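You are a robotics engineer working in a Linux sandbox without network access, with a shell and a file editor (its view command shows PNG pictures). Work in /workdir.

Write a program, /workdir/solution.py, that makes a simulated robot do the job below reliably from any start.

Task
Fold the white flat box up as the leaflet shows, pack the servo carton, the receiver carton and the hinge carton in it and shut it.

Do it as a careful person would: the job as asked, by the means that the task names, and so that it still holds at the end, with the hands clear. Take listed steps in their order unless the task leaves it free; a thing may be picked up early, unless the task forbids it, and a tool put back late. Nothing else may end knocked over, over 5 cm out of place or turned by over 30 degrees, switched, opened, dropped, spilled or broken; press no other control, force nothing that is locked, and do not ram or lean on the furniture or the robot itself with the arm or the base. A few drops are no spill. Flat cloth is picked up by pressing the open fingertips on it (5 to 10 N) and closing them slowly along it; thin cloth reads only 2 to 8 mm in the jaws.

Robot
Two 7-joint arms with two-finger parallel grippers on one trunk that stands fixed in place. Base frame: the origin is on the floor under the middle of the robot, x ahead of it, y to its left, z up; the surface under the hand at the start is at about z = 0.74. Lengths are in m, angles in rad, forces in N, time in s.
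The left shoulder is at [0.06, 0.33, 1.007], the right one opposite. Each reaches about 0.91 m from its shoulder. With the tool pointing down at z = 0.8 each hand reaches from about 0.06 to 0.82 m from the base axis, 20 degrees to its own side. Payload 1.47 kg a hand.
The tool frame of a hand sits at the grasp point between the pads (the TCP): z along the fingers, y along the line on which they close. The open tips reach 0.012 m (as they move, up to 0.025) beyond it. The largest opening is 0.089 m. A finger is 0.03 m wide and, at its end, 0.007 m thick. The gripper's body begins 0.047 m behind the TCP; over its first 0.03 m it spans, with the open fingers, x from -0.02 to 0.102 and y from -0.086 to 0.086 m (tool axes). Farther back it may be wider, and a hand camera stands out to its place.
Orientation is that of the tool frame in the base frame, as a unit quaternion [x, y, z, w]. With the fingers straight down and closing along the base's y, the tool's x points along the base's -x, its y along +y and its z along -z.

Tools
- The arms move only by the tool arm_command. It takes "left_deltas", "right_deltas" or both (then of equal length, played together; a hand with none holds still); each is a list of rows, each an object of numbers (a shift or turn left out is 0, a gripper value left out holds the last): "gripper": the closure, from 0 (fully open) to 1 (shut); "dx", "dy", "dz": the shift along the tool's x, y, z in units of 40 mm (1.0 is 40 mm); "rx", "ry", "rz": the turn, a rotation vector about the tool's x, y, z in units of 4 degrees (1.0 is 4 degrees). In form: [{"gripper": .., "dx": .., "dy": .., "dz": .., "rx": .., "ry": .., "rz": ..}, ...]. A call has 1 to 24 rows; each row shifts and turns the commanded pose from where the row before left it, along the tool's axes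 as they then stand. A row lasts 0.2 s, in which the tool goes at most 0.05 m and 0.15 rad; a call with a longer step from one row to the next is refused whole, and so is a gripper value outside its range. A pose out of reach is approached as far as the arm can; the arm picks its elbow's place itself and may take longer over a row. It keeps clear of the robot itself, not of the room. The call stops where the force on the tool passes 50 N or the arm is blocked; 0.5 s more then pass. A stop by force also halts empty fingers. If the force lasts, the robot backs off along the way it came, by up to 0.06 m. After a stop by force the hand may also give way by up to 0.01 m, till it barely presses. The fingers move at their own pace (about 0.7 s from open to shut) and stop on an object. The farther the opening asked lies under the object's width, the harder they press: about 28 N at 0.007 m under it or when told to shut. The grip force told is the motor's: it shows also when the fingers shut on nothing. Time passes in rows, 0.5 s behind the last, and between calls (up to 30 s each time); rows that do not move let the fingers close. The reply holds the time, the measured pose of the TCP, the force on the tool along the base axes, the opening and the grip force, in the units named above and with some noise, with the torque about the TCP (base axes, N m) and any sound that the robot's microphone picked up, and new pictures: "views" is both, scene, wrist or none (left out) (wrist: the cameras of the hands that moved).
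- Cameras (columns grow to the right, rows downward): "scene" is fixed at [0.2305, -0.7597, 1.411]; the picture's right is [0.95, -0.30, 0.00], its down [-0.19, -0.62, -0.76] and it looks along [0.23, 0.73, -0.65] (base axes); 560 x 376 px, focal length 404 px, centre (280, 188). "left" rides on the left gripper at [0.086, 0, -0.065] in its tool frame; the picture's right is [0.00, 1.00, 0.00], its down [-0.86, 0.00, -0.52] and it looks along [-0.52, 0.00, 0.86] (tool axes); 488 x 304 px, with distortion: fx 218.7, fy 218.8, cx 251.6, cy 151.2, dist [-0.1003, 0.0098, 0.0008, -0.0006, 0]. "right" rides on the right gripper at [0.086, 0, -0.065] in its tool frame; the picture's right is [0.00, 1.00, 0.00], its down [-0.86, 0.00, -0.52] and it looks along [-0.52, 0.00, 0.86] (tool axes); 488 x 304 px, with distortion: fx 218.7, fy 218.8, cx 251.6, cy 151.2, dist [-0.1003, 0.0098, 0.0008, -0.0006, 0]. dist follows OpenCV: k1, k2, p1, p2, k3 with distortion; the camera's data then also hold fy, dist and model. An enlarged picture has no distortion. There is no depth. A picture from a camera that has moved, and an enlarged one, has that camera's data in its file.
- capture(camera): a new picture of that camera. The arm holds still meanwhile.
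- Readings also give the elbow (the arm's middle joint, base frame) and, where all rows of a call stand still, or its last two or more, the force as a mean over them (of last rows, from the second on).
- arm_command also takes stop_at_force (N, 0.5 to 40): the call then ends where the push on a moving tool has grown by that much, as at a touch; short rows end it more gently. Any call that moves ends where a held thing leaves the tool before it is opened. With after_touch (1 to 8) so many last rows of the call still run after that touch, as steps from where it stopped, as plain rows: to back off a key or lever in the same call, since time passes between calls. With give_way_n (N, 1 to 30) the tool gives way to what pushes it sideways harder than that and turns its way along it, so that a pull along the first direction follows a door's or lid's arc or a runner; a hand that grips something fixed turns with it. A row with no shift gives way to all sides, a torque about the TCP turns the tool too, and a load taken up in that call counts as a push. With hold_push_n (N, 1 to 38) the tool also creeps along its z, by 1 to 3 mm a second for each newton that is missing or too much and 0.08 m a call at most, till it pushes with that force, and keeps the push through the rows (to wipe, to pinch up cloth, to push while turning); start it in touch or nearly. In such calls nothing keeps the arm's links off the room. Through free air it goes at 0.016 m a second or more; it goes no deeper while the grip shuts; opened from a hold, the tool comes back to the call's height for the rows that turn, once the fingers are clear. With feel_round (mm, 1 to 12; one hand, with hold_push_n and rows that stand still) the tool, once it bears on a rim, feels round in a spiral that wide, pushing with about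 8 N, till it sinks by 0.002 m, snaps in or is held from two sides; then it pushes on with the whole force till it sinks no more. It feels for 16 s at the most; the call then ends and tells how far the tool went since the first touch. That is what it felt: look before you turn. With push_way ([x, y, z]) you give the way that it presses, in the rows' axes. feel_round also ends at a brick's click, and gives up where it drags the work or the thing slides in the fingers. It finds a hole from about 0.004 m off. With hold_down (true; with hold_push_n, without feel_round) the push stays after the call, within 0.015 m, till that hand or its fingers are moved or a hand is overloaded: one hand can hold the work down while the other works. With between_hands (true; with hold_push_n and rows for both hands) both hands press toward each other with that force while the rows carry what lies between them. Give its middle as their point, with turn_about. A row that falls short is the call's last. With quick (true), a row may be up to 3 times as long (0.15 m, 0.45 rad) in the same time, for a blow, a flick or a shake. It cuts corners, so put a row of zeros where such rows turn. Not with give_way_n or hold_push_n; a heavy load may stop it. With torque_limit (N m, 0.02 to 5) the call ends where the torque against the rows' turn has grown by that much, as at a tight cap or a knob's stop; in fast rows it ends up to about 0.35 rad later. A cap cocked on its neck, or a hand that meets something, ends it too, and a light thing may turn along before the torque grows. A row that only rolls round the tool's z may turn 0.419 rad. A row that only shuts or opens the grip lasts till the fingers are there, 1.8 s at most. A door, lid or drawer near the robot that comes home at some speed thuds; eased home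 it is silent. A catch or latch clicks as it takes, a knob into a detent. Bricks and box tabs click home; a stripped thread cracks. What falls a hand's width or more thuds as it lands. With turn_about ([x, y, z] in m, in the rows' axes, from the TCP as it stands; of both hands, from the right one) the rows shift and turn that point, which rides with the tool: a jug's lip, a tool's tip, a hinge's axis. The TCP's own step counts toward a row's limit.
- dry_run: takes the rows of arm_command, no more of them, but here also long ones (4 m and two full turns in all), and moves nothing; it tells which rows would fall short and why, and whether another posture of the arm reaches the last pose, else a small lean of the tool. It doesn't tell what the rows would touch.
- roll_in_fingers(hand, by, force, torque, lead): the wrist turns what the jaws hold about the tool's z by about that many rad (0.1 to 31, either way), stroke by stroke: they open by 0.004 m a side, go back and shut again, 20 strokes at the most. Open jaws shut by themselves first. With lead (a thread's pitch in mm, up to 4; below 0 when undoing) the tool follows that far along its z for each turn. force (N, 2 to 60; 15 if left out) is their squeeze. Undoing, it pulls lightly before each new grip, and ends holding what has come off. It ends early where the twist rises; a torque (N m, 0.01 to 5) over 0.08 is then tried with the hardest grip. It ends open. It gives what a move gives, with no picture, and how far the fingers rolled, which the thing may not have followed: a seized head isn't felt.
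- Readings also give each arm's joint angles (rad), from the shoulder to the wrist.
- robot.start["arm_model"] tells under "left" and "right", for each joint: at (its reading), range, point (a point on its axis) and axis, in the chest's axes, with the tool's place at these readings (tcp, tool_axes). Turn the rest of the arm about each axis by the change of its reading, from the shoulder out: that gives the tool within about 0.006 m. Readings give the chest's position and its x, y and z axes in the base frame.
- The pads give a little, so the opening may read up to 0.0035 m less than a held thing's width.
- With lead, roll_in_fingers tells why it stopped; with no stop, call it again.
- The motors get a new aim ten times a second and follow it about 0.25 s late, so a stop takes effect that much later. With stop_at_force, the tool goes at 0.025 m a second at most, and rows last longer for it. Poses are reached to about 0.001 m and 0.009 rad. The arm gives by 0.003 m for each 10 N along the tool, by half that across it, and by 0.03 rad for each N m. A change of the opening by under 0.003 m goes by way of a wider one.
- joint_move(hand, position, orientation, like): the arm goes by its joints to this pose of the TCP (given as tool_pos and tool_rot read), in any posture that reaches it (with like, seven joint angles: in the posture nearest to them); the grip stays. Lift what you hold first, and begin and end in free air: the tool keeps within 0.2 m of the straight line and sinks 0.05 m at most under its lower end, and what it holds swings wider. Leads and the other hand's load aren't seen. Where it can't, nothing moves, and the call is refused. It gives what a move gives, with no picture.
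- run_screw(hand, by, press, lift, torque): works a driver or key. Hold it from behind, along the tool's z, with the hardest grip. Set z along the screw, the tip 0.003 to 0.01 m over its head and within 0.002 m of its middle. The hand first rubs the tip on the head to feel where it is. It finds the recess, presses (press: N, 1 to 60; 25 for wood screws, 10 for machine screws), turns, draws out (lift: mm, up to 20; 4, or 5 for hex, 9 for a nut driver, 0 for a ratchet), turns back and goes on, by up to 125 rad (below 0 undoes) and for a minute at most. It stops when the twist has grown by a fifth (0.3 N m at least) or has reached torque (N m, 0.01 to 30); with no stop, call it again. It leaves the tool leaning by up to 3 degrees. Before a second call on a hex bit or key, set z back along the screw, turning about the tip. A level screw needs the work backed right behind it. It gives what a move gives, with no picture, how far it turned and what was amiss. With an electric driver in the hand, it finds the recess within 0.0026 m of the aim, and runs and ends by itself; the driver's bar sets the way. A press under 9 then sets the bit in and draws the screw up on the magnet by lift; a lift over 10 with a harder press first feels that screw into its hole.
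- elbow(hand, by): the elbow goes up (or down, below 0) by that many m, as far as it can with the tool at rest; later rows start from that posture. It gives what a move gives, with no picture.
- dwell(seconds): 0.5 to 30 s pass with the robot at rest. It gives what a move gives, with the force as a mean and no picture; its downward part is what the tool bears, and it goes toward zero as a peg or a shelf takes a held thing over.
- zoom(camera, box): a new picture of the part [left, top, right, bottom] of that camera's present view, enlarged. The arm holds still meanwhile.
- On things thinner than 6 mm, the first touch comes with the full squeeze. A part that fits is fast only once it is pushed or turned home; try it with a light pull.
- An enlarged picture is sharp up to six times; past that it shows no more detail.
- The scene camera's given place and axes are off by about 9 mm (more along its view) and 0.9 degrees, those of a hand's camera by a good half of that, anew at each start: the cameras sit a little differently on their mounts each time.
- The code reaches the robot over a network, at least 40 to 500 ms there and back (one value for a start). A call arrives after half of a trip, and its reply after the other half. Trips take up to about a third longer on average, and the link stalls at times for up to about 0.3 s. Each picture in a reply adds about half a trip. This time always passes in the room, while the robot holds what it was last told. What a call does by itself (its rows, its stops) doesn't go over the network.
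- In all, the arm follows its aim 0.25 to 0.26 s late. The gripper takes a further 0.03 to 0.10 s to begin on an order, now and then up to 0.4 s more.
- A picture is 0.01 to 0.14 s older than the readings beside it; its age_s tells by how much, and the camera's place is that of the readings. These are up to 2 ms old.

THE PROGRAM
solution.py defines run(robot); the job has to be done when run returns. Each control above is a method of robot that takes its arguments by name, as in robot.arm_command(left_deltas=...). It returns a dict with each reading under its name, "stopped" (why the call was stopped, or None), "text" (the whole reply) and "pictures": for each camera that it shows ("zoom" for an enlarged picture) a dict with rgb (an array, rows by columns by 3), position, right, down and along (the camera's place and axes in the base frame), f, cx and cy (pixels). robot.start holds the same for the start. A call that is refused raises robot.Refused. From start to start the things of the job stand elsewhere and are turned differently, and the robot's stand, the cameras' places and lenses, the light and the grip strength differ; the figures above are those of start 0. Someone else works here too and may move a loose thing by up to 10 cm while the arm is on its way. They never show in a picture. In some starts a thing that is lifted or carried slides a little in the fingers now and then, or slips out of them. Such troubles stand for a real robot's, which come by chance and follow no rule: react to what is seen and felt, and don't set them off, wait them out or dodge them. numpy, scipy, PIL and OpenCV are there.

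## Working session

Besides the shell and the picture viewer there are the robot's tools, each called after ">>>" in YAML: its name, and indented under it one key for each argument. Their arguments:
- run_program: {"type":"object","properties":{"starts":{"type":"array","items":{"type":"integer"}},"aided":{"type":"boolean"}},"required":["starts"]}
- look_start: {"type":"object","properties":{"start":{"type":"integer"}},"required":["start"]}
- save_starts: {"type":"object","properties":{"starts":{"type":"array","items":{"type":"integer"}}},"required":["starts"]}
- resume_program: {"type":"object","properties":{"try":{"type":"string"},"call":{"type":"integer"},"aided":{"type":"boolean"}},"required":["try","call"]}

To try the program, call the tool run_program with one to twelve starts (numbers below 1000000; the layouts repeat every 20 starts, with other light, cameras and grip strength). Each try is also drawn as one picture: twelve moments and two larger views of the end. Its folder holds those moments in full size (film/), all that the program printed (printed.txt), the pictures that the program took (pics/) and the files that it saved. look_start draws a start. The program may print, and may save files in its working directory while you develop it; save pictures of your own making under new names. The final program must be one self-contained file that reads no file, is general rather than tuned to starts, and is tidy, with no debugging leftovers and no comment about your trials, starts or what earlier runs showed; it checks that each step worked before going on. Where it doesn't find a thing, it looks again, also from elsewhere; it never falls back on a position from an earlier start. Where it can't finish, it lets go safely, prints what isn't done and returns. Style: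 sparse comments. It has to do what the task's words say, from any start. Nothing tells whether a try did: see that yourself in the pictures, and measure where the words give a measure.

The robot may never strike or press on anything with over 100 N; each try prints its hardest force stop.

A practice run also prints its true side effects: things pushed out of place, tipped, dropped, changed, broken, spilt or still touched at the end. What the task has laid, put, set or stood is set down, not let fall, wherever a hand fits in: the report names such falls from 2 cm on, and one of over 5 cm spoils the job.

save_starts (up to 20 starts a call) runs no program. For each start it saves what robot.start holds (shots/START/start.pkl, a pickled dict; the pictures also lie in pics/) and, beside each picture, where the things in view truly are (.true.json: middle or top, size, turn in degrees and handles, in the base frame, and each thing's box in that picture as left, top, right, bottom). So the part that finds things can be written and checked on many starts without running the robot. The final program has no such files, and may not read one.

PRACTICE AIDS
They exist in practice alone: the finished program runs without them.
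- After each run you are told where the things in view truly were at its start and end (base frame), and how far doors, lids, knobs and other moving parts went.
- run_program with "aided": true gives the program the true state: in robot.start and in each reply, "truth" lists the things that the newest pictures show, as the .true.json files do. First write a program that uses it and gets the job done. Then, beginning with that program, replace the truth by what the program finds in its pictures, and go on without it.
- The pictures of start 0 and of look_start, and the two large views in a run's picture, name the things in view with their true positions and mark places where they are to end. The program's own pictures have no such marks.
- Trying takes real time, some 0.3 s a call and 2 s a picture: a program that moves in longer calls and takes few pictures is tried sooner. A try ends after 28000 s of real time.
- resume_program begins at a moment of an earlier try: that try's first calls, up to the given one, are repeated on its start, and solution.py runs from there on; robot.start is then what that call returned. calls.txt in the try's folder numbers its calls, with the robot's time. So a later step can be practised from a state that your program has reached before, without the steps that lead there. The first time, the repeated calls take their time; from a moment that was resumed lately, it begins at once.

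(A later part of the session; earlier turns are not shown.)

>>> run_program:
  starts: [1500,1603,1706,1807,1912,2019,2108,2204,2302,2410]
  aided: false

```text
start 1500: the program ran to its end; ended at 936 s after 412 calls; force stops 0; side effects: none; picture: runs/064_start1500/film.png
truly, at the start (base frame, m): white flat box middle [0.497, -0.105, 0.741], turned 152.0 degrees; servo carton middle [0.453, 0.152, 0.75], turned 19.0 degrees; white flat box inside top [0.497, -0.106, 0.743], turned 152.0 degrees; receiver carton middle [0.371, 0.115, 0.749], turned 157.0 degrees; hinge carton middle [0.682, 0.14, 0.749], turned -145.0 degrees; aileron servo middle [0.427, 0.255, 0.756], turned -82.0 degrees; wing rib middle [0.588, 0.204, 0.761], turned -90.0 degrees; wing rib middle [0.583, 0.232, 0.761], turned -90.0 degrees; white flat box right front ear middle [0.439, 0.048, 0.741], turned to -0.0 degrees (shut 90.0, open 0.0); wing rib middle [0.591, 0.26, 0.761], turned -90.0 degrees; wing rib middle [0.585, 0.288, 0.761], turned -90.0 degrees; servo mount middle [0.391, 0.365, 0.755], turned -90.0 degrees; root brace middle [0.447, 0.365, 0.752], turned -90.0 degrees; small rest middle [0.417, 0.365, 0.747], turned -90.0 degrees; white flat box back wall middle [0.447, -0.2, 0.741], turned to -0.0 degrees (shut 90.0, open 0.0); wing rib middle [0.59, 0.316, 0.761], turned -90.0 degrees
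truly, at the end (base frame, m): white flat box middle [0.483, -0.06, 0.741], turned -180.0 degrees; servo carton middle [0.485, -0.037, 0.753], turned 1.0 degrees; white flat box inside top [0.483, -0.061, 0.743], turned -180.0 degrees; receiver carton middle [0.436, -0.087, 0.752], turned -180.0 degrees; hinge carton middle [0.532, -0.086, 0.752], turned -180.0 degrees; aileron servo middle [0.427, 0.255, 0.756], turned -82.0 degrees; wing rib middle [0.588, 0.204, 0.761], turned -90.0 degrees; wing rib middle [0.583, 0.232, 0.761], turned -90.0 degrees; wing rib middle [0.591, 0.26, 0.761], turned -90.0 degrees; white flat box wall top middle [0.483, 0.019, 0.795], turned to 87.4 degrees (shut 90.0, open 0.0); wing rib middle [0.585, 0.288, 0.761], turned -90.0 degrees; white flat box back wall middle [0.484, -0.142, 0.768], turned to 87.7 degrees (shut 90.0, open 0.0); white flat box front wall middle [0.483, 0.022, 0.768], turned to 89.5 degrees (shut 90.0, open 0.0); wing rib middle [0.59, 0.316, 0.761], turned -90.0 degrees; white flat box inner wall middle [0.483, 0.015, 0.769], turned to 91.8 degrees (shut 90.0, open 0.0); white flat box lid flap middle [0.483, 0.011, 0.772], turned to 87.2 degrees (shut 90.0, open 0.0)
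truly, parts that move: white flat box right front ear turns from 90 (shut) to 0 (open) degrees: -0 at the start, -62 to 152 on the way, 89.6 at the end; white flat box back wall turns from 90 (shut) to 0 (open) degrees: -0 at the start, -1 to 90.5 on the way, 87.7 at the end; white flat box right back ear turns from 90 (shut) to 0 (open) degrees: 0 at the start, -62 to 153.5 on the way, 89.5 at the end; white flat box lid turns from 90 (shut) to 0 (open) degrees: 0 at the start, -0.4 to 92.6 on the way, 92.6 at the end; white flat box right side turns from 90 (shut) to 0 (open) degrees: 0 at the start, 0 to 155.9 on the way, 89.3 at the end; white flat box right lid wing turns from 90 (shut) to 0 (open) degrees: 0 at the start, 0 to 164.4 on the way, 96.2 at the end; white flat box left back ear turns from 90 (shut) to 0 (open) degrees: 0 at the start, -71.9 to 151.3 on the way, 89.5 at the end; white flat box left side turns from 90 (shut) to 0 (open) degrees: 0 at the start, 0 to 159 on the way, 89.3 at the end
The box is folded, packed and shut.

start 1603: the program ran to its end; ended at 999 s after 450 calls; force stops 1, the hardest at 50 N; side effects: none; picture: runs/064_start1603/film.png
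truly, at the start (base frame, m): white flat box middle [0.496, -0.049, 0.741], turned 178.0 degrees; servo carton middle [0.454, 0.197, 0.75], turned -156.0 degrees; white flat box inside top [0.496, -0.051, 0.743], turned 178.0 degrees; receiver carton middle [0.362, 0.263, 0.749], turned -24.0 degrees; hinge carton middle [0.672, 0.241, 0.749], turned -6.0 degrees; white flat box right side middle [0.373, -0.045, 0.741], turned to 0.0 degrees (shut 90.0, open 0.0); white flat box back wall middle [0.493, -0.158, 0.741], turned to -0.0 degrees (shut 90.0, open 0.0); white flat box right back ear middle [0.37, -0.153, 0.741], turned to 0.0 degrees (shut 90.0, open 0.0); white flat box front wall middle [0.5, 0.059, 0.741], turned to -0.0 degrees (shut 90.0, open 0.0); aileron servo middle [0.427, 0.355, 0.756], turned -82.0 degrees; white flat box right front ear middle [0.377, 0.062, 0.741], turned to -0.0 degrees (shut 90.0, open 0.0); white flat box left side middle [0.619, -0.054, 0.741], turned to 0.0 degrees (shut 90.0, open 0.0); white flat box wall top middle [0.501, 0.089, 0.741], turned to -0.0 degrees (shut 90.0, open 0.0); white flat box left back ear middle [0.616, -0.161, 0.741], turned to 0.0 degrees (shut 90.0, open 0.0); white flat box inner wall middle [0.502, 0.118, 0.741], turned to -0.0 degrees (shut 90.0, open 0.0); white flat box lid middle [0.489, -0.261, 0.741], turned to 0.0 degrees (shut 90.0, open 0.0)
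truly, at the end (base frame, m): white flat box middle [0.49, 0.026, 0.741], turned 180.0 degrees; servo carton middle [0.492, 0.05, 0.753], turned 180.0 degrees; white flat box inside top [0.49, 0.024, 0.743], turned 180.0 degrees; receiver carton middle [0.444, 0.0, 0.752], turned -1.0 degrees; hinge carton middle [0.539, 0.0, 0.752], turned -1.0 degrees; wing rib middle [0.587, 0.304, 0.761], turned -90.0 degrees; wing rib middle [0.583, 0.332, 0.761], turned -90.0 degrees; aileron servo middle [0.427, 0.355, 0.756], turned -82.0 degrees; wing rib middle [0.591, 0.36, 0.761], turned -90.0 degrees; white flat box wall top middle [0.49, 0.104, 0.795], turned to 86.6 degrees (shut 90.0, open 0.0); wing rib middle [0.585, 0.388, 0.761], turned -90.0 degrees; white flat box back wall middle [0.49, -0.057, 0.768], turned to 87.7 degrees (shut 90.0, open 0.0); white flat box front wall middle [0.491, 0.108, 0.768], turned to 89.5 degrees (shut 90.0, open 0.0); white flat box inner wall middle [0.49, 0.1, 0.769], turned to 92.6 degrees (shut 90.0, open 0.0); white flat box lid flap middle [0.49, 0.096, 0.772], turned to 87.3 degrees (shut 90.0, open 0.0); wing rib middle [0.59, 0.416, 0.761], turned -90.0 degrees
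truly, parts that move: white flat box right side turns from 90 (shut) to 0 (open) degrees: 0 at the start, 0 to 155.6 on the way, 89.3 at the end; white flat box back wall turns from 90 (shut) to 0 (open) degrees: -0 at the start, -1.1 to 90.5 on the way, 87.7 at the end; white flat box right back ear turns from 90 (shut) to 0 (open) degrees: 0 at the start, -61 to 153.4 on the way, 89.5 at the end; white flat box front wall turns from 90 (shut) to 0 (open) degrees: -0 at the start, -0.1 to 90.5 on the way, 89.5 at the end; white flat box right front ear turns from 90 (shut) to 0 (open) degrees: -0 at the start, -61 to 152 on the way, 89.6 at the end; white flat box left side turns from 90 (shut) to 0 (open) degrees: 0 at the start, 0 to 158.8 on the way, 89.3 at the end; white flat box wall top turns from 90 (shut) to 0 (open) degrees: -0 at the start, -0 to 90.2 on the way, 86.6 at the end; white flat box left back ear turns from 90 (shut) to 0 (open) degrees: 0 at the start, -71.2 to 150.9 on the way, 89.5 at the end
Trying again: an arm was stopped: stopped in row 2 (left hand): the force on the tool passed its limit at 50 N (the readings are from after the stop); the commanded pose is now the measured one.
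The box is folded, packed and shut.

start 1706: the program ran to its end; ended at 785 s after 410 calls; force stops 0; side effects: none; picture: runs/064_start1706/film.png
truly, at the start (base frame, m): white flat box middle [0.538, -0.071, 0.741], turned 169.0 degrees; servo carton middle [0.477, 0.229, 0.75], turned 74.0 degrees; white flat box inside top [0.538, -0.073, 0.743], turned 169.0 degrees; receiver carton middle [0.644, 0.171, 0.749], turned 171.0 degrees; hinge carton middle [0.42, 0.142, 0.749], turned 152.0 degrees; aileron servo middle [0.427, 0.355, 0.756], turned -82.0 degrees; white flat box right back ear middle [0.397, -0.153, 0.741], turned to 0.0 degrees (shut 90.0, open 0.0); white flat box back wall middle [0.518, -0.177, 0.741], turned to -0.0 degrees (shut 90.0, open 0.0); white flat box right side middle [0.417, -0.048, 0.741], turned to 0.0 degrees (shut 90.0, open 0.0); white flat box right lid wing middle [0.387, -0.26, 0.741], turned to 0.0 degrees (shut 90.0, open 0.0); white flat box lid middle [0.498, -0.278, 0.741], turned to 0.0 degrees (shut 90.0, open 0.0); wing rib middle [0.587, 0.304, 0.761], turned -90.0 degrees; wing rib middle [0.583, 0.332, 0.761], turned -90.0 degrees; white flat box right front ear middle [0.438, 0.058, 0.741], turned to -0.0 degrees (shut 90.0, open 0.0); servo mount middle [0.391, 0.465, 0.755], turned -90.0 degrees; wing rib middle [0.591, 0.36, 0.761], turned -90.0 degrees
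truly, at the end (base frame, m): white flat box middle [0.487, -0.032, 0.741], turned -180.0 degrees; servo carton middle [0.485, -0.007, 0.753], turned 1.0 degrees; white flat box inside top [0.487, -0.033, 0.743], turned -180.0 degrees; receiver carton middle [0.536, -0.058, 0.752], turned -179.0 degrees; hinge carton middle [0.439, -0.057, 0.752], turned -180.0 degrees; white flat box wall top middle [0.487, 0.047, 0.795], turned to 89.2 degrees (shut 90.0, open 0.0); wing rib middle [0.583, 0.332, 0.761], turned -90.0 degrees; white flat box back wall middle [0.488, -0.114, 0.768], turned to 87.6 degrees (shut 90.0, open 0.0); white flat box front wall middle [0.487, 0.05, 0.768], turned to 89.5 degrees (shut 90.0, open 0.0); white flat box lid flap middle [0.487, 0.039, 0.773], turned to 87.6 degrees (shut 90.0, open 0.0); white flat box inner wall middle [0.487, 0.043, 0.769], turned to 90.0 degrees (shut 90.0, open 0.0); white flat box right back ear middle [0.42, -0.111, 0.768], turned to 89.5 degrees (shut 90.0, open 0.0); white flat box left back ear middle [0.555, -0.11, 0.768], turned to 89.5 degrees (shut 90.0, open 0.0); wing rib middle [0.591, 0.36, 0.761], turned -90.0 degrees; wing rib middle [0.585, 0.388, 0.761], turned -90.0 degrees; white flat box lid middle [0.487, -0.039, 0.795], turned to 92.1 degrees (shut 90.0, open 0.0)
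truly, parts that move: white flat box right back ear turns from 90 (shut) to 0 (open) degrees: 0 at the start, -61.3 to 153.8 on the way, 89.5 at the end; white flat box back wall turns from 90 (shut) to 0 (open) degrees: -0 at the start, -1.2 to 90.5 on the way, 87.6 at the end; white flat box right side turns from 90 (shut) to 0 (open) degrees: 0 at the start, 0 to 155.7 on the way, 89.4 at the end; white flat box right lid wing turns from 90 (shut) to 0 (open) degrees: 0 at the start, 0 to 164.1 on the way, 95.3 at the end; white flat box lid turns from 90 (shut) to 0 (open) degrees: 0 at the start, -0.4 to 92.1 on the way, 92.1 at the end; white flat box right front ear turns from 90 (shut) to 0 (open) degrees: -0 at the start, -61.3 to 153.2 on the way, 89.6 at the end; white flat box left back ear turns from 90 (shut) to 0 (open) degrees: 0 at the start, -71 to 150.3 on the way, 89.5 at the end; white flat box front wall turns from 90 (shut) to 0 (open) degrees: -0 at the start, -0.1 to 90.5 on the way, 89.5 at the end
The box is folded, packed and shut.

start 1807: the program ran to its end; ended at 833 s after 410 calls; force stops 0; side effects: none; picture: runs/064_start1807/film.png
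truly, at the start (base frame, m): white flat box middle [0.484, -0.166, 0.741], turned 160.0 degrees; servo carton middle [0.342, 0.062, 0.75], turned -33.0 degrees; white flat box inside top [0.483, -0.168, 0.743], turned 160.0 degrees; receiver carton middle [0.549, 0.117, 0.749], turned 171.0 degrees; hinge carton middle [0.647, 0.102, 0.749], turned 87.0 degrees; white flat box back wall middle [0.446, -0.268, 0.741], turned to -0.0 degrees (shut 90.0, open 0.0); white flat box lid middle [0.41, -0.364, 0.741], turned to 0.0 degrees (shut 90.0, open 0.0); white flat box right back ear middle [0.331, -0.224, 0.741], turned to 0.0 degrees (shut 90.0, open 0.0); white flat box left back ear middle [0.561, -0.31, 0.741], turned to 0.0 degrees (shut 90.0, open 0.0); white flat box right lid wing middle [0.303, -0.328, 0.741], turned to 0.0 degrees (shut 90.0, open 0.0); white flat box left lid wing middle [0.514, -0.406, 0.741], turned to 0.0 degrees (shut 90.0, open 0.0); white flat box right side middle [0.368, -0.123, 0.741], turned to 0.0 degrees (shut 90.0, open 0.0); white flat box left side middle [0.599, -0.209, 0.741], turned to 0.0 degrees (shut 90.0, open 0.0); white flat box lid flap middle [0.376, -0.456, 0.741], turned to 0.0 degrees (shut 90.0, open 0.0); white flat box front wall middle [0.521, -0.065, 0.741], turned to -0.0 degrees (shut 90.0, open 0.0); white flat box right front ear middle [0.406, -0.022, 0.741], turned to -0.0 degrees (shut 90.0, open 0.0)
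truly, at the end (base frame, m): white flat box middle [0.436, -0.111, 0.741], turned 180.0 degrees; servo carton middle [0.438, -0.086, 0.753], turned 0.0 degrees; white flat box inside top [0.436, -0.113, 0.743], turned 180.0 degrees; receiver carton middle [0.39, -0.135, 0.752], turned 180.0 degrees; hinge carton middle [0.485, -0.137, 0.752], turned -1.0 degrees; wing rib middle [0.538, 0.204, 0.761], turned -90.0 degrees; wing rib middle [0.533, 0.232, 0.761], turned -90.0 degrees; white flat box wall top middle [0.436, -0.032, 0.795], turned to 88.5 degrees (shut 90.0, open 0.0); aileron servo middle [0.377, 0.255, 0.756], turned -82.0 degrees; white flat box back wall middle [0.435, -0.194, 0.768], turned to 87.7 degrees (shut 90.0, open 0.0); wing rib middle [0.541, 0.26, 0.761], turned -90.0 degrees; white flat box front wall middle [0.436, -0.029, 0.768], turned to 89.5 degrees (shut 90.0, open 0.0); white flat box inner wall middle [0.436, -0.036, 0.769], turned to 90.7 degrees (shut 90.0, open 0.0); white flat box lid flap middle [0.436, -0.041, 0.772], turned to 87.1 degrees (shut 90.0, open 0.0); white flat box right back ear middle [0.368, -0.189, 0.768], turned to 89.5 degrees (shut 90.0, open 0.0); white flat box left back ear middle [0.503, -0.19, 0.768], turned to 89.5 degrees (shut 90.0, open 0.0)
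truly, parts that move: white flat box back wall turns from 90 (shut) to 0 (open) degrees: -0 at the start, -1.3 to 90.5 on the way, 87.7 at the end; white flat box lid turns from 90 (shut) to 0 (open) degrees: 0 at the start, -0.4 to 92.6 on the way, 92.6 at the end; white flat box right back ear turns from 90 (shut) to 0 (open) degrees: 0 at the start, -61.2 to 152.8 on the way, 89.5 at the end; white flat box left back ear turns from 90 (shut) to 0 (open) degrees: 0 at the start, -71.9 to 152 on the way, 89.5 at the end; white flat box right lid wing turns from 90 (shut) to 0 (open) degrees: 0 at the start, 0 to 165 on the way, 95.9 at the end; white flat box left lid wing turns from 90 (shut) to 0 (open) degrees: 0 at the start, 0 to 166.4 on the way, 96.5 at the end; white flat box right side turns from 90 (shut) to 0 (open) degrees: 0 at the start, 0 to 155.7 on the way, 89.3 at the end; white flat box left side turns from 90 (shut) to 0 (open) degrees: 0 at the start, 0 to 159 on the way, 89.3 at the end
The box is folded, packed and shut.

start 1912: the program ran to its end; ended at 923 s after 425 calls; force stops 0; side effects: none; picture: runs/064_start1912/film.png
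truly, at the start (base frame, m): white flat box middle [0.348, -0.135, 0.741], turned 173.0 degrees; servo carton middle [0.621, 0.173, 0.75], turned -114.0 degrees; white flat box inside top [0.348, -0.136, 0.743], turned 173.0 degrees; receiver carton middle [0.363, 0.137, 0.749], turned -75.0 degrees; hinge carton middle [0.533, 0.121, 0.749], turned -119.0 degrees; white flat box left side middle [0.471, -0.149, 0.741], turned to 0.0 degrees (shut 90.0, open 0.0); white flat box left back ear middle [0.458, -0.255, 0.741], turned to 0.0 degrees (shut 90.0, open 0.0); white flat box left front ear middle [0.483, -0.042, 0.741], turned to -0.0 degrees (shut 90.0, open 0.0); white flat box back wall middle [0.336, -0.242, 0.741], turned to -0.0 degrees (shut 90.0, open 0.0); wing rib middle [0.488, 0.204, 0.761], turned -90.0 degrees; wing rib middle [0.483, 0.232, 0.761], turned -90.0 degrees; wing rib middle [0.491, 0.26, 0.761], turned -90.0 degrees; white flat box front wall middle [0.361, -0.027, 0.741], turned to -0.0 degrees (shut 90.0, open 0.0); wing rib middle [0.485, 0.288, 0.761], turned -90.0 degrees; aileron servo middle [0.327, 0.255, 0.756], turned -82.0 degrees; white flat box wall top middle [0.364, 0.003, 0.741], turned to -0.0 degrees (shut 90.0, open 0.0)
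truly, at the end (base frame, m): white flat box middle [0.401, -0.044, 0.741], turned -179.0 degrees; servo carton middle [0.403, -0.02, 0.753], turned -179.0 degrees; white flat box inside top [0.401, -0.046, 0.743], turned -179.0 degrees; receiver carton middle [0.355, -0.07, 0.752], turned 1.0 degrees; hinge carton middle [0.449, -0.07, 0.752], turned -179.0 degrees; wing rib middle [0.488, 0.204, 0.761], turned -90.0 degrees; wing rib middle [0.483, 0.232, 0.761], turned -90.0 degrees; aileron servo middle [0.327, 0.255, 0.756], turned -82.0 degrees; wing rib middle [0.491, 0.26, 0.761], turned -90.0 degrees; wing rib middle [0.485, 0.288, 0.761], turned -90.0 degrees; white flat box wall top middle [0.4, 0.034, 0.795], turned to 88.2 degrees (shut 90.0, open 0.0); wing rib middle [0.49, 0.316, 0.761], turned -90.0 degrees; white flat box back wall middle [0.402, -0.127, 0.768], turned to 87.7 degrees (shut 90.0, open 0.0); white flat box front wall middle [0.4, 0.038, 0.768], turned to 89.5 degrees (shut 90.0, open 0.0); wing rib middle [0.482, 0.344, 0.761], turned -90.0 degrees; white flat box inner wall middle [0.4, 0.031, 0.769], turned to 91.0 degrees (shut 90.0, open 0.0)
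truly, parts that move: white flat box left side turns from 90 (shut) to 0 (open) degrees: 0 at the start, 0 to 158.8 on the way, 89.3 at the end; white flat box left back ear turns from 90 (shut) to 0 (open) degrees: 0 at the start, -71.1 to 152.3 on the way, 89.5 at the end; white flat box left front ear turns from 90 (shut) to 0 (open) degrees: -0 at the start, -71.2 to 151.7 on the way, 89.6 at the end; white flat box back wall turns from 90 (shut) to 0 (open) degrees: -0 at the start, -1.2 to 90.5 on the way, 87.7 at the end; white flat box front wall turns from 90 (shut) to 0 (open) degrees: -0 at the start, -0.1 to 90.6 on the way, 89.5 at the end; white flat box wall top turns from 90 (shut) to 0 (open) degrees: -0 at the start, -0.4 to 91.9 on the way, 88.2 at the end; white flat box inner wall turns from 90 (shut) to 0 (open) degrees: -0 at the start, -0 to 131.5 on the way, 91 at the end; white flat box left lid wing turns from 90 (shut) to 0 (open) degrees: 0 at the start, 0 to 165.6 on the way, 96.4 at the end
Trying again: the fingers missed the hinge carton.
The box is folded, packed and shut.

start 2019: the program ran to its end; ended at 764 s after 409 calls; force stops 0; side effects: none; picture: runs/064_start2019/film.png
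truly, at the start (base frame, m): white flat box middle [0.415, -0.094, 0.741], turned 158.0 degrees; servo carton middle [0.328, 0.149, 0.75], turned -151.0 degrees; white flat box inside top [0.414, -0.095, 0.743], turned 158.0 degrees; receiver carton middle [0.536, 0.18, 0.749], turned 117.0 degrees; hinge carton middle [0.428, 0.206, 0.749], turned -119.0 degrees; white flat box left side middle [0.529, -0.139, 0.741], turned to 0.0 degrees (shut 90.0, open 0.0); white flat box front wall middle [0.455, 0.007, 0.741], turned to -0.0 degrees (shut 90.0, open 0.0); white flat box back wall middle [0.375, -0.194, 0.741], turned to -0.0 degrees (shut 90.0, open 0.0); white flat box left front ear middle [0.569, -0.039, 0.741], turned to -0.0 degrees (shut 90.0, open 0.0); white flat box wall top middle [0.466, 0.035, 0.741], turned to -0.0 degrees (shut 90.0, open 0.0); white flat box left back ear middle [0.49, -0.239, 0.741], turned to 0.0 degrees (shut 90.0, open 0.0); white flat box right side middle [0.301, -0.048, 0.741], turned to 0.0 degrees (shut 90.0, open 0.0); white flat box inner wall middle [0.477, 0.062, 0.741], turned to -0.0 degrees (shut 90.0, open 0.0); aileron servo middle [0.377, 0.305, 0.756], turned -82.0 degrees; white flat box right front ear middle [0.34, 0.052, 0.741], turned to -0.0 degrees (shut 90.0, open 0.0); white flat box right back ear middle [0.261, -0.148, 0.741], turned to 0.0 degrees (shut 90.0, open 0.0)
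truly, at the end (base frame, m): white flat box middle [0.442, -0.015, 0.741], turned 180.0 degrees; servo carton middle [0.443, 0.009, 0.753], turned 179.0 degrees; white flat box inside top [0.442, -0.016, 0.743], turned 180.0 degrees; receiver carton middle [0.396, -0.04, 0.752], turned 180.0 degrees; hinge carton middle [0.49, -0.039, 0.752], turned 179.0 degrees; wing rib middle [0.538, 0.254, 0.761], turned -90.0 degrees; wing rib middle [0.533, 0.282, 0.761], turned -90.0 degrees; aileron servo middle [0.377, 0.305, 0.756], turned -82.0 degrees; wing rib middle [0.541, 0.31, 0.761], turned -90.0 degrees; white flat box wall top middle [0.442, 0.064, 0.795], turned to 86.5 degrees (shut 90.0, open 0.0); wing rib middle [0.535, 0.338, 0.761], turned -90.0 degrees; white flat box back wall middle [0.442, -0.097, 0.768], turned to 87.6 degrees (shut 90.0, open 0.0); white flat box front wall middle [0.442, 0.067, 0.768], turned to 89.5 degrees (shut 90.0, open 0.0); wing rib middle [0.54, 0.366, 0.761], turned -90.0 degrees; white flat box inner wall middle [0.442, 0.06, 0.769], turned to 92.8 degrees (shut 90.0, open 0.0); white flat box lid flap middle [0.442, 0.055, 0.772], turned to 87.4 degrees (shut 90.0, open 0.0)
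truly, parts that move: white flat box left side turns from 90 (shut) to 0 (open) degrees: 0 at the start, 0 to 159.2 on the way, 89.3 at the end; white flat box front wall turns from 90 (shut) to 0 (open) degrees: -0 at the start, -0.1 to 90.5 on the way, 89.5 at the end; white flat box back wall turns from 90 (shut) to 0 (open) degrees: -0 at the start, -1.4 to 90.5 on the way, 87.6 at the end; white flat box left front ear turns from 90 (shut) to 0 (open) degrees: -0 at the start, -72.4 to 150.5 on the way, 89.6 at the end; white flat box wall top turns from 90 (shut) to 0 (open) degrees: -0 at the start, -0 to 90.2 on the way, 86.5 at the end; white flat box left back ear turns from 90 (shut) to 0 (open) degrees: 0 at the start, -72.4 to 151.9 on the way, 89.5 at the end; white flat box right side turns from 90 (shut) to 0 (open) degrees: 0 at the start, 0 to 155.1 on the way, 89.3 at the end; white flat box inner wall turns from 90 (shut) to 0 (open) degrees: -0 at the start, -0 to 127.2 on the way, 92.8 at the end
The box is folded, packed and shut.

start 2108: the program ran to its end; ended at 868 s after 461 calls; force stops 1, the hardest at 50 N; side effects: none; picture: runs/064_start2108/film.png
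truly, at the start (base frame, m): white flat box middle [0.4, -0.097, 0.741], turned 169.0 degrees; servo carton middle [0.497, 0.142, 0.75], turned 27.0 degrees; white flat box inside top [0.4, -0.099, 0.743], turned 169.0 degrees; receiver carton middle [0.613, 0.105, 0.749], turned 91.0 degrees; hinge carton middle [0.256, 0.183, 0.749], turned -137.0 degrees; white flat box left side middle [0.521, -0.121, 0.741], turned to 0.0 degrees (shut 90.0, open 0.0); white flat box front wall middle [0.421, 0.009, 0.741], turned to -0.0 degrees (shut 90.0, open 0.0); wing rib middle [0.483, 0.232, 0.761], turned -90.0 degrees; aileron servo middle [0.327, 0.255, 0.756], turned -82.0 degrees; wing rib middle [0.491, 0.26, 0.761], turned -90.0 degrees; wing rib middle [0.488, 0.204, 0.761], turned -90.0 degrees; white flat box left front ear middle [0.542, -0.016, 0.741], turned to -0.0 degrees (shut 90.0, open 0.0); wing rib middle [0.485, 0.288, 0.761], turned -90.0 degrees; white flat box back wall middle [0.379, -0.204, 0.741], turned to -0.0 degrees (shut 90.0, open 0.0); white flat box wall top middle [0.427, 0.038, 0.741], turned to -0.0 degrees (shut 90.0, open 0.0); wing rib middle [0.49, 0.316, 0.761], turned -90.0 degrees
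truly, at the end (base frame, m): white flat box middle [0.401, -0.032, 0.741], turned 180.0 degrees; servo carton middle [0.403, -0.008, 0.753], turned -1.0 degrees; white flat box inside top [0.401, -0.034, 0.743], turned 180.0 degrees; receiver carton middle [0.354, -0.055, 0.752], turned -1.0 degrees; hinge carton middle [0.45, -0.058, 0.752], turned 180.0 degrees; wing rib middle [0.483, 0.232, 0.761], turned -90.0 degrees; wing rib middle [0.488, 0.204, 0.761], turned -90.0 degrees; wing rib middle [0.491, 0.26, 0.761], turned -90.0 degrees; aileron servo middle [0.327, 0.255, 0.756], turned -82.0 degrees; wing rib middle [0.485, 0.288, 0.761], turned -90.0 degrees; wing rib middle [0.49, 0.316, 0.761], turned -90.0 degrees; white flat box wall top middle [0.402, 0.046, 0.795], turned to 86.6 degrees (shut 90.0, open 0.0); wing rib middle [0.482, 0.344, 0.761], turned -90.0 degrees; white flat box back wall middle [0.401, -0.115, 0.768], turned to 87.7 degrees (shut 90.0, open 0.0); rib holder middle [0.482, 0.33, 0.747], turned -90.0 degrees; white flat box front wall middle [0.402, 0.05, 0.768], turned to 89.5 degrees (shut 90.0, open 0.0)
truly, parts that move: white flat box left side turns from 90 (shut) to 0 (open) degrees: 0 at the start, 0 to 159.1 on the way, 89.3 at the end; white flat box front wall turns from 90 (shut) to 0 (open) degrees: -0 at the start, -0.1 to 90.6 on the way, 89.5 at the end; white flat box left front ear turns from 90 (shut) to 0 (open) degrees: -0 at the start, -72.3 to 151.8 on the way, 89.6 at the end; white flat box back wall turns from 90 (shut) to 0 (open) degrees: -0 at the start, -0.8 to 90.5 on the way, 87.7 at the end; white flat box wall top turns from 90 (shut) to 0 (open) degrees: -0 at the start, -0 to 90.2 on the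 way, 86.6 at the end; white flat box left back ear turns from 90 (shut) to 0 (open) degrees: 0 at the start, -72.2 to 151.4 on the way, 89.5 at the end; white flat box inner wall turns from 90 (shut) to 0 (open) degrees: -0 at the start, -0 to 126.5 on the way, 92.6 at the end; white flat box right front ear turns from 90 (shut) to 0 (open) degrees: -0 at the start, -52.7 to 151.2 on the way, 89.6 at the end
Trying again: an arm was stopped: stopped in row 9 (left hand): the force on the tool passed its limit at 50 N (the readings are from after the stop); the commanded pose is now the measured one.
Trying again: the fingers missed the receiver carton.
The box is folded, packed and shut.

start 2204: the program ran to its end; ended at 825 s after 417 calls; force stops 0; side effects: none; picture: runs/064_start2204/film.png
truly, at the start (base frame, m): white flat box middle [0.414, -0.258, 0.741], turned -174.0 degrees; servo carton middle [0.335, 0.062, 0.75], turned 119.0 degrees; white flat box inside top [0.414, -0.26, 0.743], turned -174.0 degrees; receiver carton middle [0.434, 0.014, 0.749], turned 90.0 degrees; hinge carton middle [0.27, -0.056, 0.749], turned 179.0 degrees; wing rib middle [0.488, 0.104, 0.761], turned -90.0 degrees; wing rib middle [0.483, 0.132, 0.761], turned -90.0 degrees; wing rib middle [0.491, 0.16, 0.761], turned -90.0 degrees; white flat box back wall middle [0.426, -0.366, 0.741], turned to -0.0 degrees (shut 90.0, open 0.0); white flat box left back ear middle [0.548, -0.352, 0.741], turned to 0.0 degrees (shut 90.0, open 0.0); wing rib middle [0.485, 0.188, 0.761], turned -90.0 degrees; white flat box lid middle [0.437, -0.468, 0.741], turned to 0.0 degrees (shut 90.0, open 0.0); white flat box left lid wing middle [0.549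, -0.459, 0.741], turned to 0.0 degrees (shut 90.0, open 0.0); wing rib middle [0.49, 0.216, 0.761], turned -90.0 degrees; aileron servo middle [0.327, 0.155, 0.756], turned -82.0 degrees; white flat box left side middle [0.536, -0.245, 0.741], turned to 0.0 degrees (shut 90.0, open 0.0)
truly, at the end (base frame, m): white flat box middle [0.404, -0.217, 0.741], turned 180.0 degrees; servo carton middle [0.405, -0.193, 0.753], turned 179.0 degrees; white flat box inside top [0.404, -0.219, 0.743], turned 180.0 degrees; receiver carton middle [0.356, -0.243, 0.752], turned 0.0 degrees; hinge carton middle [0.453, -0.243, 0.752], turned 179.0 degrees; wing rib middle [0.488, 0.104, 0.761], turned -90.0 degrees; wing rib middle [0.483, 0.132, 0.761], turned -90.0 degrees; white flat box wall top middle [0.405, -0.139, 0.795], turned to 88.8 degrees (shut 90.0, open 0.0); aileron servo middle [0.327, 0.155, 0.756], turned -82.0 degrees; wing rib middle [0.491, 0.16, 0.761], turned -90.0 degrees; white flat box back wall middle [0.404, -0.3, 0.768], turned to 87.6 degrees (shut 90.0, open 0.0); white flat box front wall middle [0.405, -0.136, 0.768], turned to 89.5 degrees (shut 90.0, open 0.0); white flat box inner wall middle [0.405, -0.143, 0.769], turned to 90.5 degrees (shut 90.0, open 0.0); white flat box lid flap middle [0.404, -0.147, 0.772], turned to 87.3 degrees (shut 90.0, open 0.0); white flat box right back ear middle [0.336, -0.296, 0.768], turned to 89.5 degrees (shut 90.0, open 0.0); white flat box left back ear middle [0.471, -0.296, 0.768], turned to 89.5 degrees (shut 90.0, open 0.0)
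truly, parts that move: white flat box back wall turns from 90 (shut) to 0 (open) degrees: -0 at the start, -1.5 to 90.5 on the way, 87.6 at the end; white flat box left back ear turns from 90 (shut) to 0 (open) degrees: 0 at the start, -71.9 to 152.7 on the way, 89.5 at the end; white flat box lid turns from 90 (shut) to 0 (open) degrees: 0 at the start, -0.4 to 92.5 on the way, 92.5 at the end; white flat box left lid wing turns from 90 (shut) to 0 (open) degrees: 0 at the start, 0 to 164 on the way, 95.1 at the end; white flat box left side turns from 90 (shut) to 0 (open) degrees: 0 at the start, 0 to 159 on the way, 89.4 at the end; white flat box right back ear turns from 90 (shut) to 0 (open) degrees: 0 at the start, -59.2 to 154.6 on the way, 89.5 at the end; white flat box right lid wing turns from 90 (shut) to 0 (open) degrees: 0 at the start, 0 to 162.8 on the way, 94.6 at the end; white flat box lid flap turns from 90 (shut) to 0 (open) degrees: 0 at the start, 0 to 117.2 on the way, 87.3 at the end
The box is folded, packed and shut.

start 2302: the program ran to its end; ended at 794 s after 405 calls; force stops 0; side effects: none; picture: runs/064_start2302/film.png
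truly, at the start (base frame, m): white flat box middle [0.478, -0.15, 0.741], turned 160.0 degrees; servo carton middle [0.341, 0.116, 0.75], turned 2.0 degrees; white flat box inside top [0.478, -0.152, 0.743], turned 160.0 degrees; receiver carton middle [0.424, 0.104, 0.749], turned -70.0 degrees; hinge carton middle [0.639, 0.084, 0.749], turned 55.0 degrees; wing rib middle [0.533, 0.182, 0.761], turned -90.0 degrees; wing rib middle [0.538, 0.154, 0.761], turned -90.0 degrees; wing rib middle [0.541, 0.21, 0.761], turned -90.0 degrees; wing rib middle [0.535, 0.238, 0.761], turned -90.0 degrees; wing rib middle [0.54, 0.266, 0.761], turned -90.0 degrees; wing rib middle [0.532, 0.294, 0.761], turned -90.0 degrees; rib holder middle [0.532, 0.28, 0.747], turned -90.0 degrees; aileron servo middle [0.377, 0.205, 0.756], turned -82.0 degrees; wing rib middle [0.536, 0.322, 0.761], turned -90.0 degrees; white flat box left back ear middle [0.557, -0.294, 0.741], turned to 0.0 degrees (shut 90.0, open 0.0); white flat box back wall middle [0.441, -0.252, 0.741], turned to -0.0 degrees (shut 90.0, open 0.0)
truly, at the end (base frame, m): white flat box middle [0.436, -0.077, 0.741], turned -180.0 degrees; servo carton middle [0.437, -0.053, 0.753], turned 0.0 degrees; white flat box inside top [0.436, -0.078, 0.743], turned -180.0 degrees; receiver carton middle [0.389, -0.103, 0.752], turned 0.0 degrees; hinge carton middle [0.484, -0.102, 0.752], turned 0.0 degrees; aileron servo middle [0.377, 0.205, 0.756], turned -82.0 degrees; wing rib middle [0.533, 0.182, 0.761], turned -90.0 degrees; wing rib middle [0.538, 0.154, 0.761], turned -90.0 degrees; wing rib middle [0.541, 0.21, 0.761], turned -90.0 degrees; wing rib middle [0.535, 0.238, 0.761], turned -90.0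 degrees; white flat box wall top middle [0.436, 0.002, 0.795], turned to 88.3 degrees (shut 90.0, open 0.0); wing rib middle [0.54, 0.266, 0.761], turned -90.0 degrees; wing rib middle [0.532, 0.294, 0.761], turned -90.0 degrees; root brace middle [0.397, 0.315, 0.752], turned -90.0 degrees; white flat box back wall middle [0.436, -0.159, 0.768], turned to 87.6 degrees (shut 90.0, open 0.0); white flat box front wall middle [0.436, 0.005, 0.768], turned to 89.5 degrees (shut 90.0, open 0.0)
truly, parts that move: white flat box left back ear turns from 90 (shut) to 0 (open) degrees: 0 at the start, -68.7 to 151.7 on the way, 89.4 at the end; white flat box back wall turns from 90 (shut) to 0 (open) degrees: -0 at the start, -1.3 to 90.5 on the way, 87.6 at the end; white flat box left side turns from 90 (shut) to 0 (open) degrees: 0 at the start, 0 to 158 on the way, 89.3 at the end; white flat box left lid wing turns from 90 (shut) to 0 (open) degrees: 0 at the start, 0 to 164.9 on the way, 95.4 at the end; white flat box lid turns from 90 (shut) to 0 (open) degrees: 0 at the start, -0.4 to 92.5 on the way, 92.5 at the end; white flat box left front ear turns from 90 (shut) to 0 (open) degrees: -0 at the start, -68.7 to 151.1 on the way, 89.6 at the end; white flat box right back ear turns from 90 (shut) to 0 (open) degrees: 0 at the start, -59.4 to 152.9 on the way, 89.5 at the end; white flat box front wall turns from 90 (shut) to 0 (open) degrees: -0 at the start, -0.1 to 90.6 on the way, 89.5 at the end
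The box is folded, packed and shut.

start 2410: the program ran to its end; ended at 852 s after 421 calls; force stops 0; side effects: none; picture: runs/064_start2410/film.png
truly, at the start (base frame, m): white flat box middle [0.423, -0.061, 0.741], turned -152.0 degrees; servo carton middle [0.395, 0.261, 0.75], turned -6.0 degrees; white flat box inside top [0.424, -0.062, 0.743], turned -152.0 degrees; receiver carton middle [0.489, 0.232, 0.749], turned 132.0 degrees; hinge carton middle [0.579, 0.172, 0.749], turned -57.0 degrees; aileron servo middle [0.377, 0.355, 0.756], turned -82.0 degrees; wing rib middle [0.538, 0.304, 0.761], turned -90.0 degrees; wing rib middle [0.533, 0.332, 0.761], turned -90.0 degrees; white flat box right side middle [0.314, -0.118, 0.741], turned to 0.0 degrees (shut 90.0, open 0.0); white flat box front wall middle [0.373, 0.035, 0.741], turned to -0.0 degrees (shut 90.0, open 0.0); wing rib middle [0.541, 0.36, 0.761], turned -90.0 degrees; white flat box inner wall middle [0.345, 0.088, 0.741], turned to -0.0 degrees (shut 90.0, open 0.0); white flat box back wall middle [0.473, -0.157, 0.741], turned to -0.0 degrees (shut 90.0, open 0.0); white flat box right front ear middle [0.264, -0.022, 0.741], turned to -0.0 degrees (shut 90.0, open 0.0); white flat box wall top middle [0.359, 0.062, 0.741], turned to -0.0 degrees (shut 90.0, open 0.0); white flat box left front ear middle [0.482, 0.092, 0.741], turned to -0.0 degrees (shut 90.0, open 0.0)
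truly, at the end (base frame, m): white flat box middle [0.437, 0.025, 0.741], turned -180.0 degrees; servo carton middle [0.44, 0.051, 0.753], turned 0.0 degrees; white flat box inside top [0.437, 0.024, 0.743], turned -180.0 degrees; receiver carton middle [0.391, 0.0, 0.752], turned -180.0 degrees; hinge carton middle [0.487, 0.0, 0.752], turned 0.0 degrees; wing rib middle [0.538, 0.304, 0.761], turned -90.0 degrees; wing rib middle [0.533, 0.332, 0.761], turned -90.0 degrees; aileron servo middle [0.377, 0.355, 0.756], turned -82.0 degrees; wing rib middle [0.541, 0.36, 0.761], turned -90.0 degrees; white flat box wall top middle [0.437, 0.104, 0.795], turned to 89.0 degrees (shut 90.0, open 0.0); wing rib middle [0.535, 0.388, 0.761], turned -90.0 degrees; white flat box back wall middle [0.438, -0.057, 0.768], turned to 87.7 degrees (shut 90.0, open 0.0); white flat box front wall middle [0.437, 0.107, 0.768], turned to 89.5 degrees (shut 90.0, open 0.0); white flat box inner wall middle [0.437, 0.1, 0.769], turned to 90.2 degrees (shut 90.0, open 0.0); white flat box lid flap middle [0.437, 0.096, 0.772], turned to 87.1 degrees (shut 90.0, open 0.0); wing rib middle [0.54, 0.416, 0.761], turned -90.0 degrees
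truly, parts that move: white flat box right side turns from 90 (shut) to 0 (open) degrees: 0 at the start, 0 to 155.7 on the way, 89.3 at the end; white flat box front wall turns from 90 (shut) to 0 (open) degrees: -0 at the start, -0.1 to 90.6 on the way, 89.5 at the end; white flat box inner wall turns from 90 (shut) to 0 (open) degrees: -0 at the start, -0 to 127.8 on the way, 90.2 at the end; white flat box back wall turns from 90 (shut) to 0 (open) degrees: -0 at the start, -1 to 90.5 on the way, 87.7 at the end; white flat box right front ear turns from 90 (shut) to 0 (open) degrees: -0 at the start, -61.5 to 151.5 on the way, 89.6 at the end; white flat box wall top turns from 90 (shut) to 0 (open) degrees: -0 at the start, -0 to 92.4 on the way, 89 at the end; white flat box left front ear turns from 90 (shut) to 0 (open) degrees: -0 at the start, -70.9 to 154.7 on the way, 89.6 at the end; white flat box right back ear turns from 90 (shut) to 0 (open) degrees: 0 at the start, -61.4 to 152.2 on the way, 89.5 at the end
The box is folded, packed and shut.
```

```bash
cd /workdir && cp solution.py my/solution_064.py && ls runs/064_start1603 | head -20 && grep -n -i -E "stop" runs/064_start1603/calls.txt | head; sed -n 1,5p runs/064_start1603/calls.txt | cut -c1-300; ls runs/064_start1603/pics | wc -l
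```

```text
calls.txt
film
film.png
pics
printed.txt
solution.py
1 1.8 s joint_move
2 2.1 s capture
3 4.4 s joint_move
4 4.8 s capture
5 12.3 s joint_move
156
```

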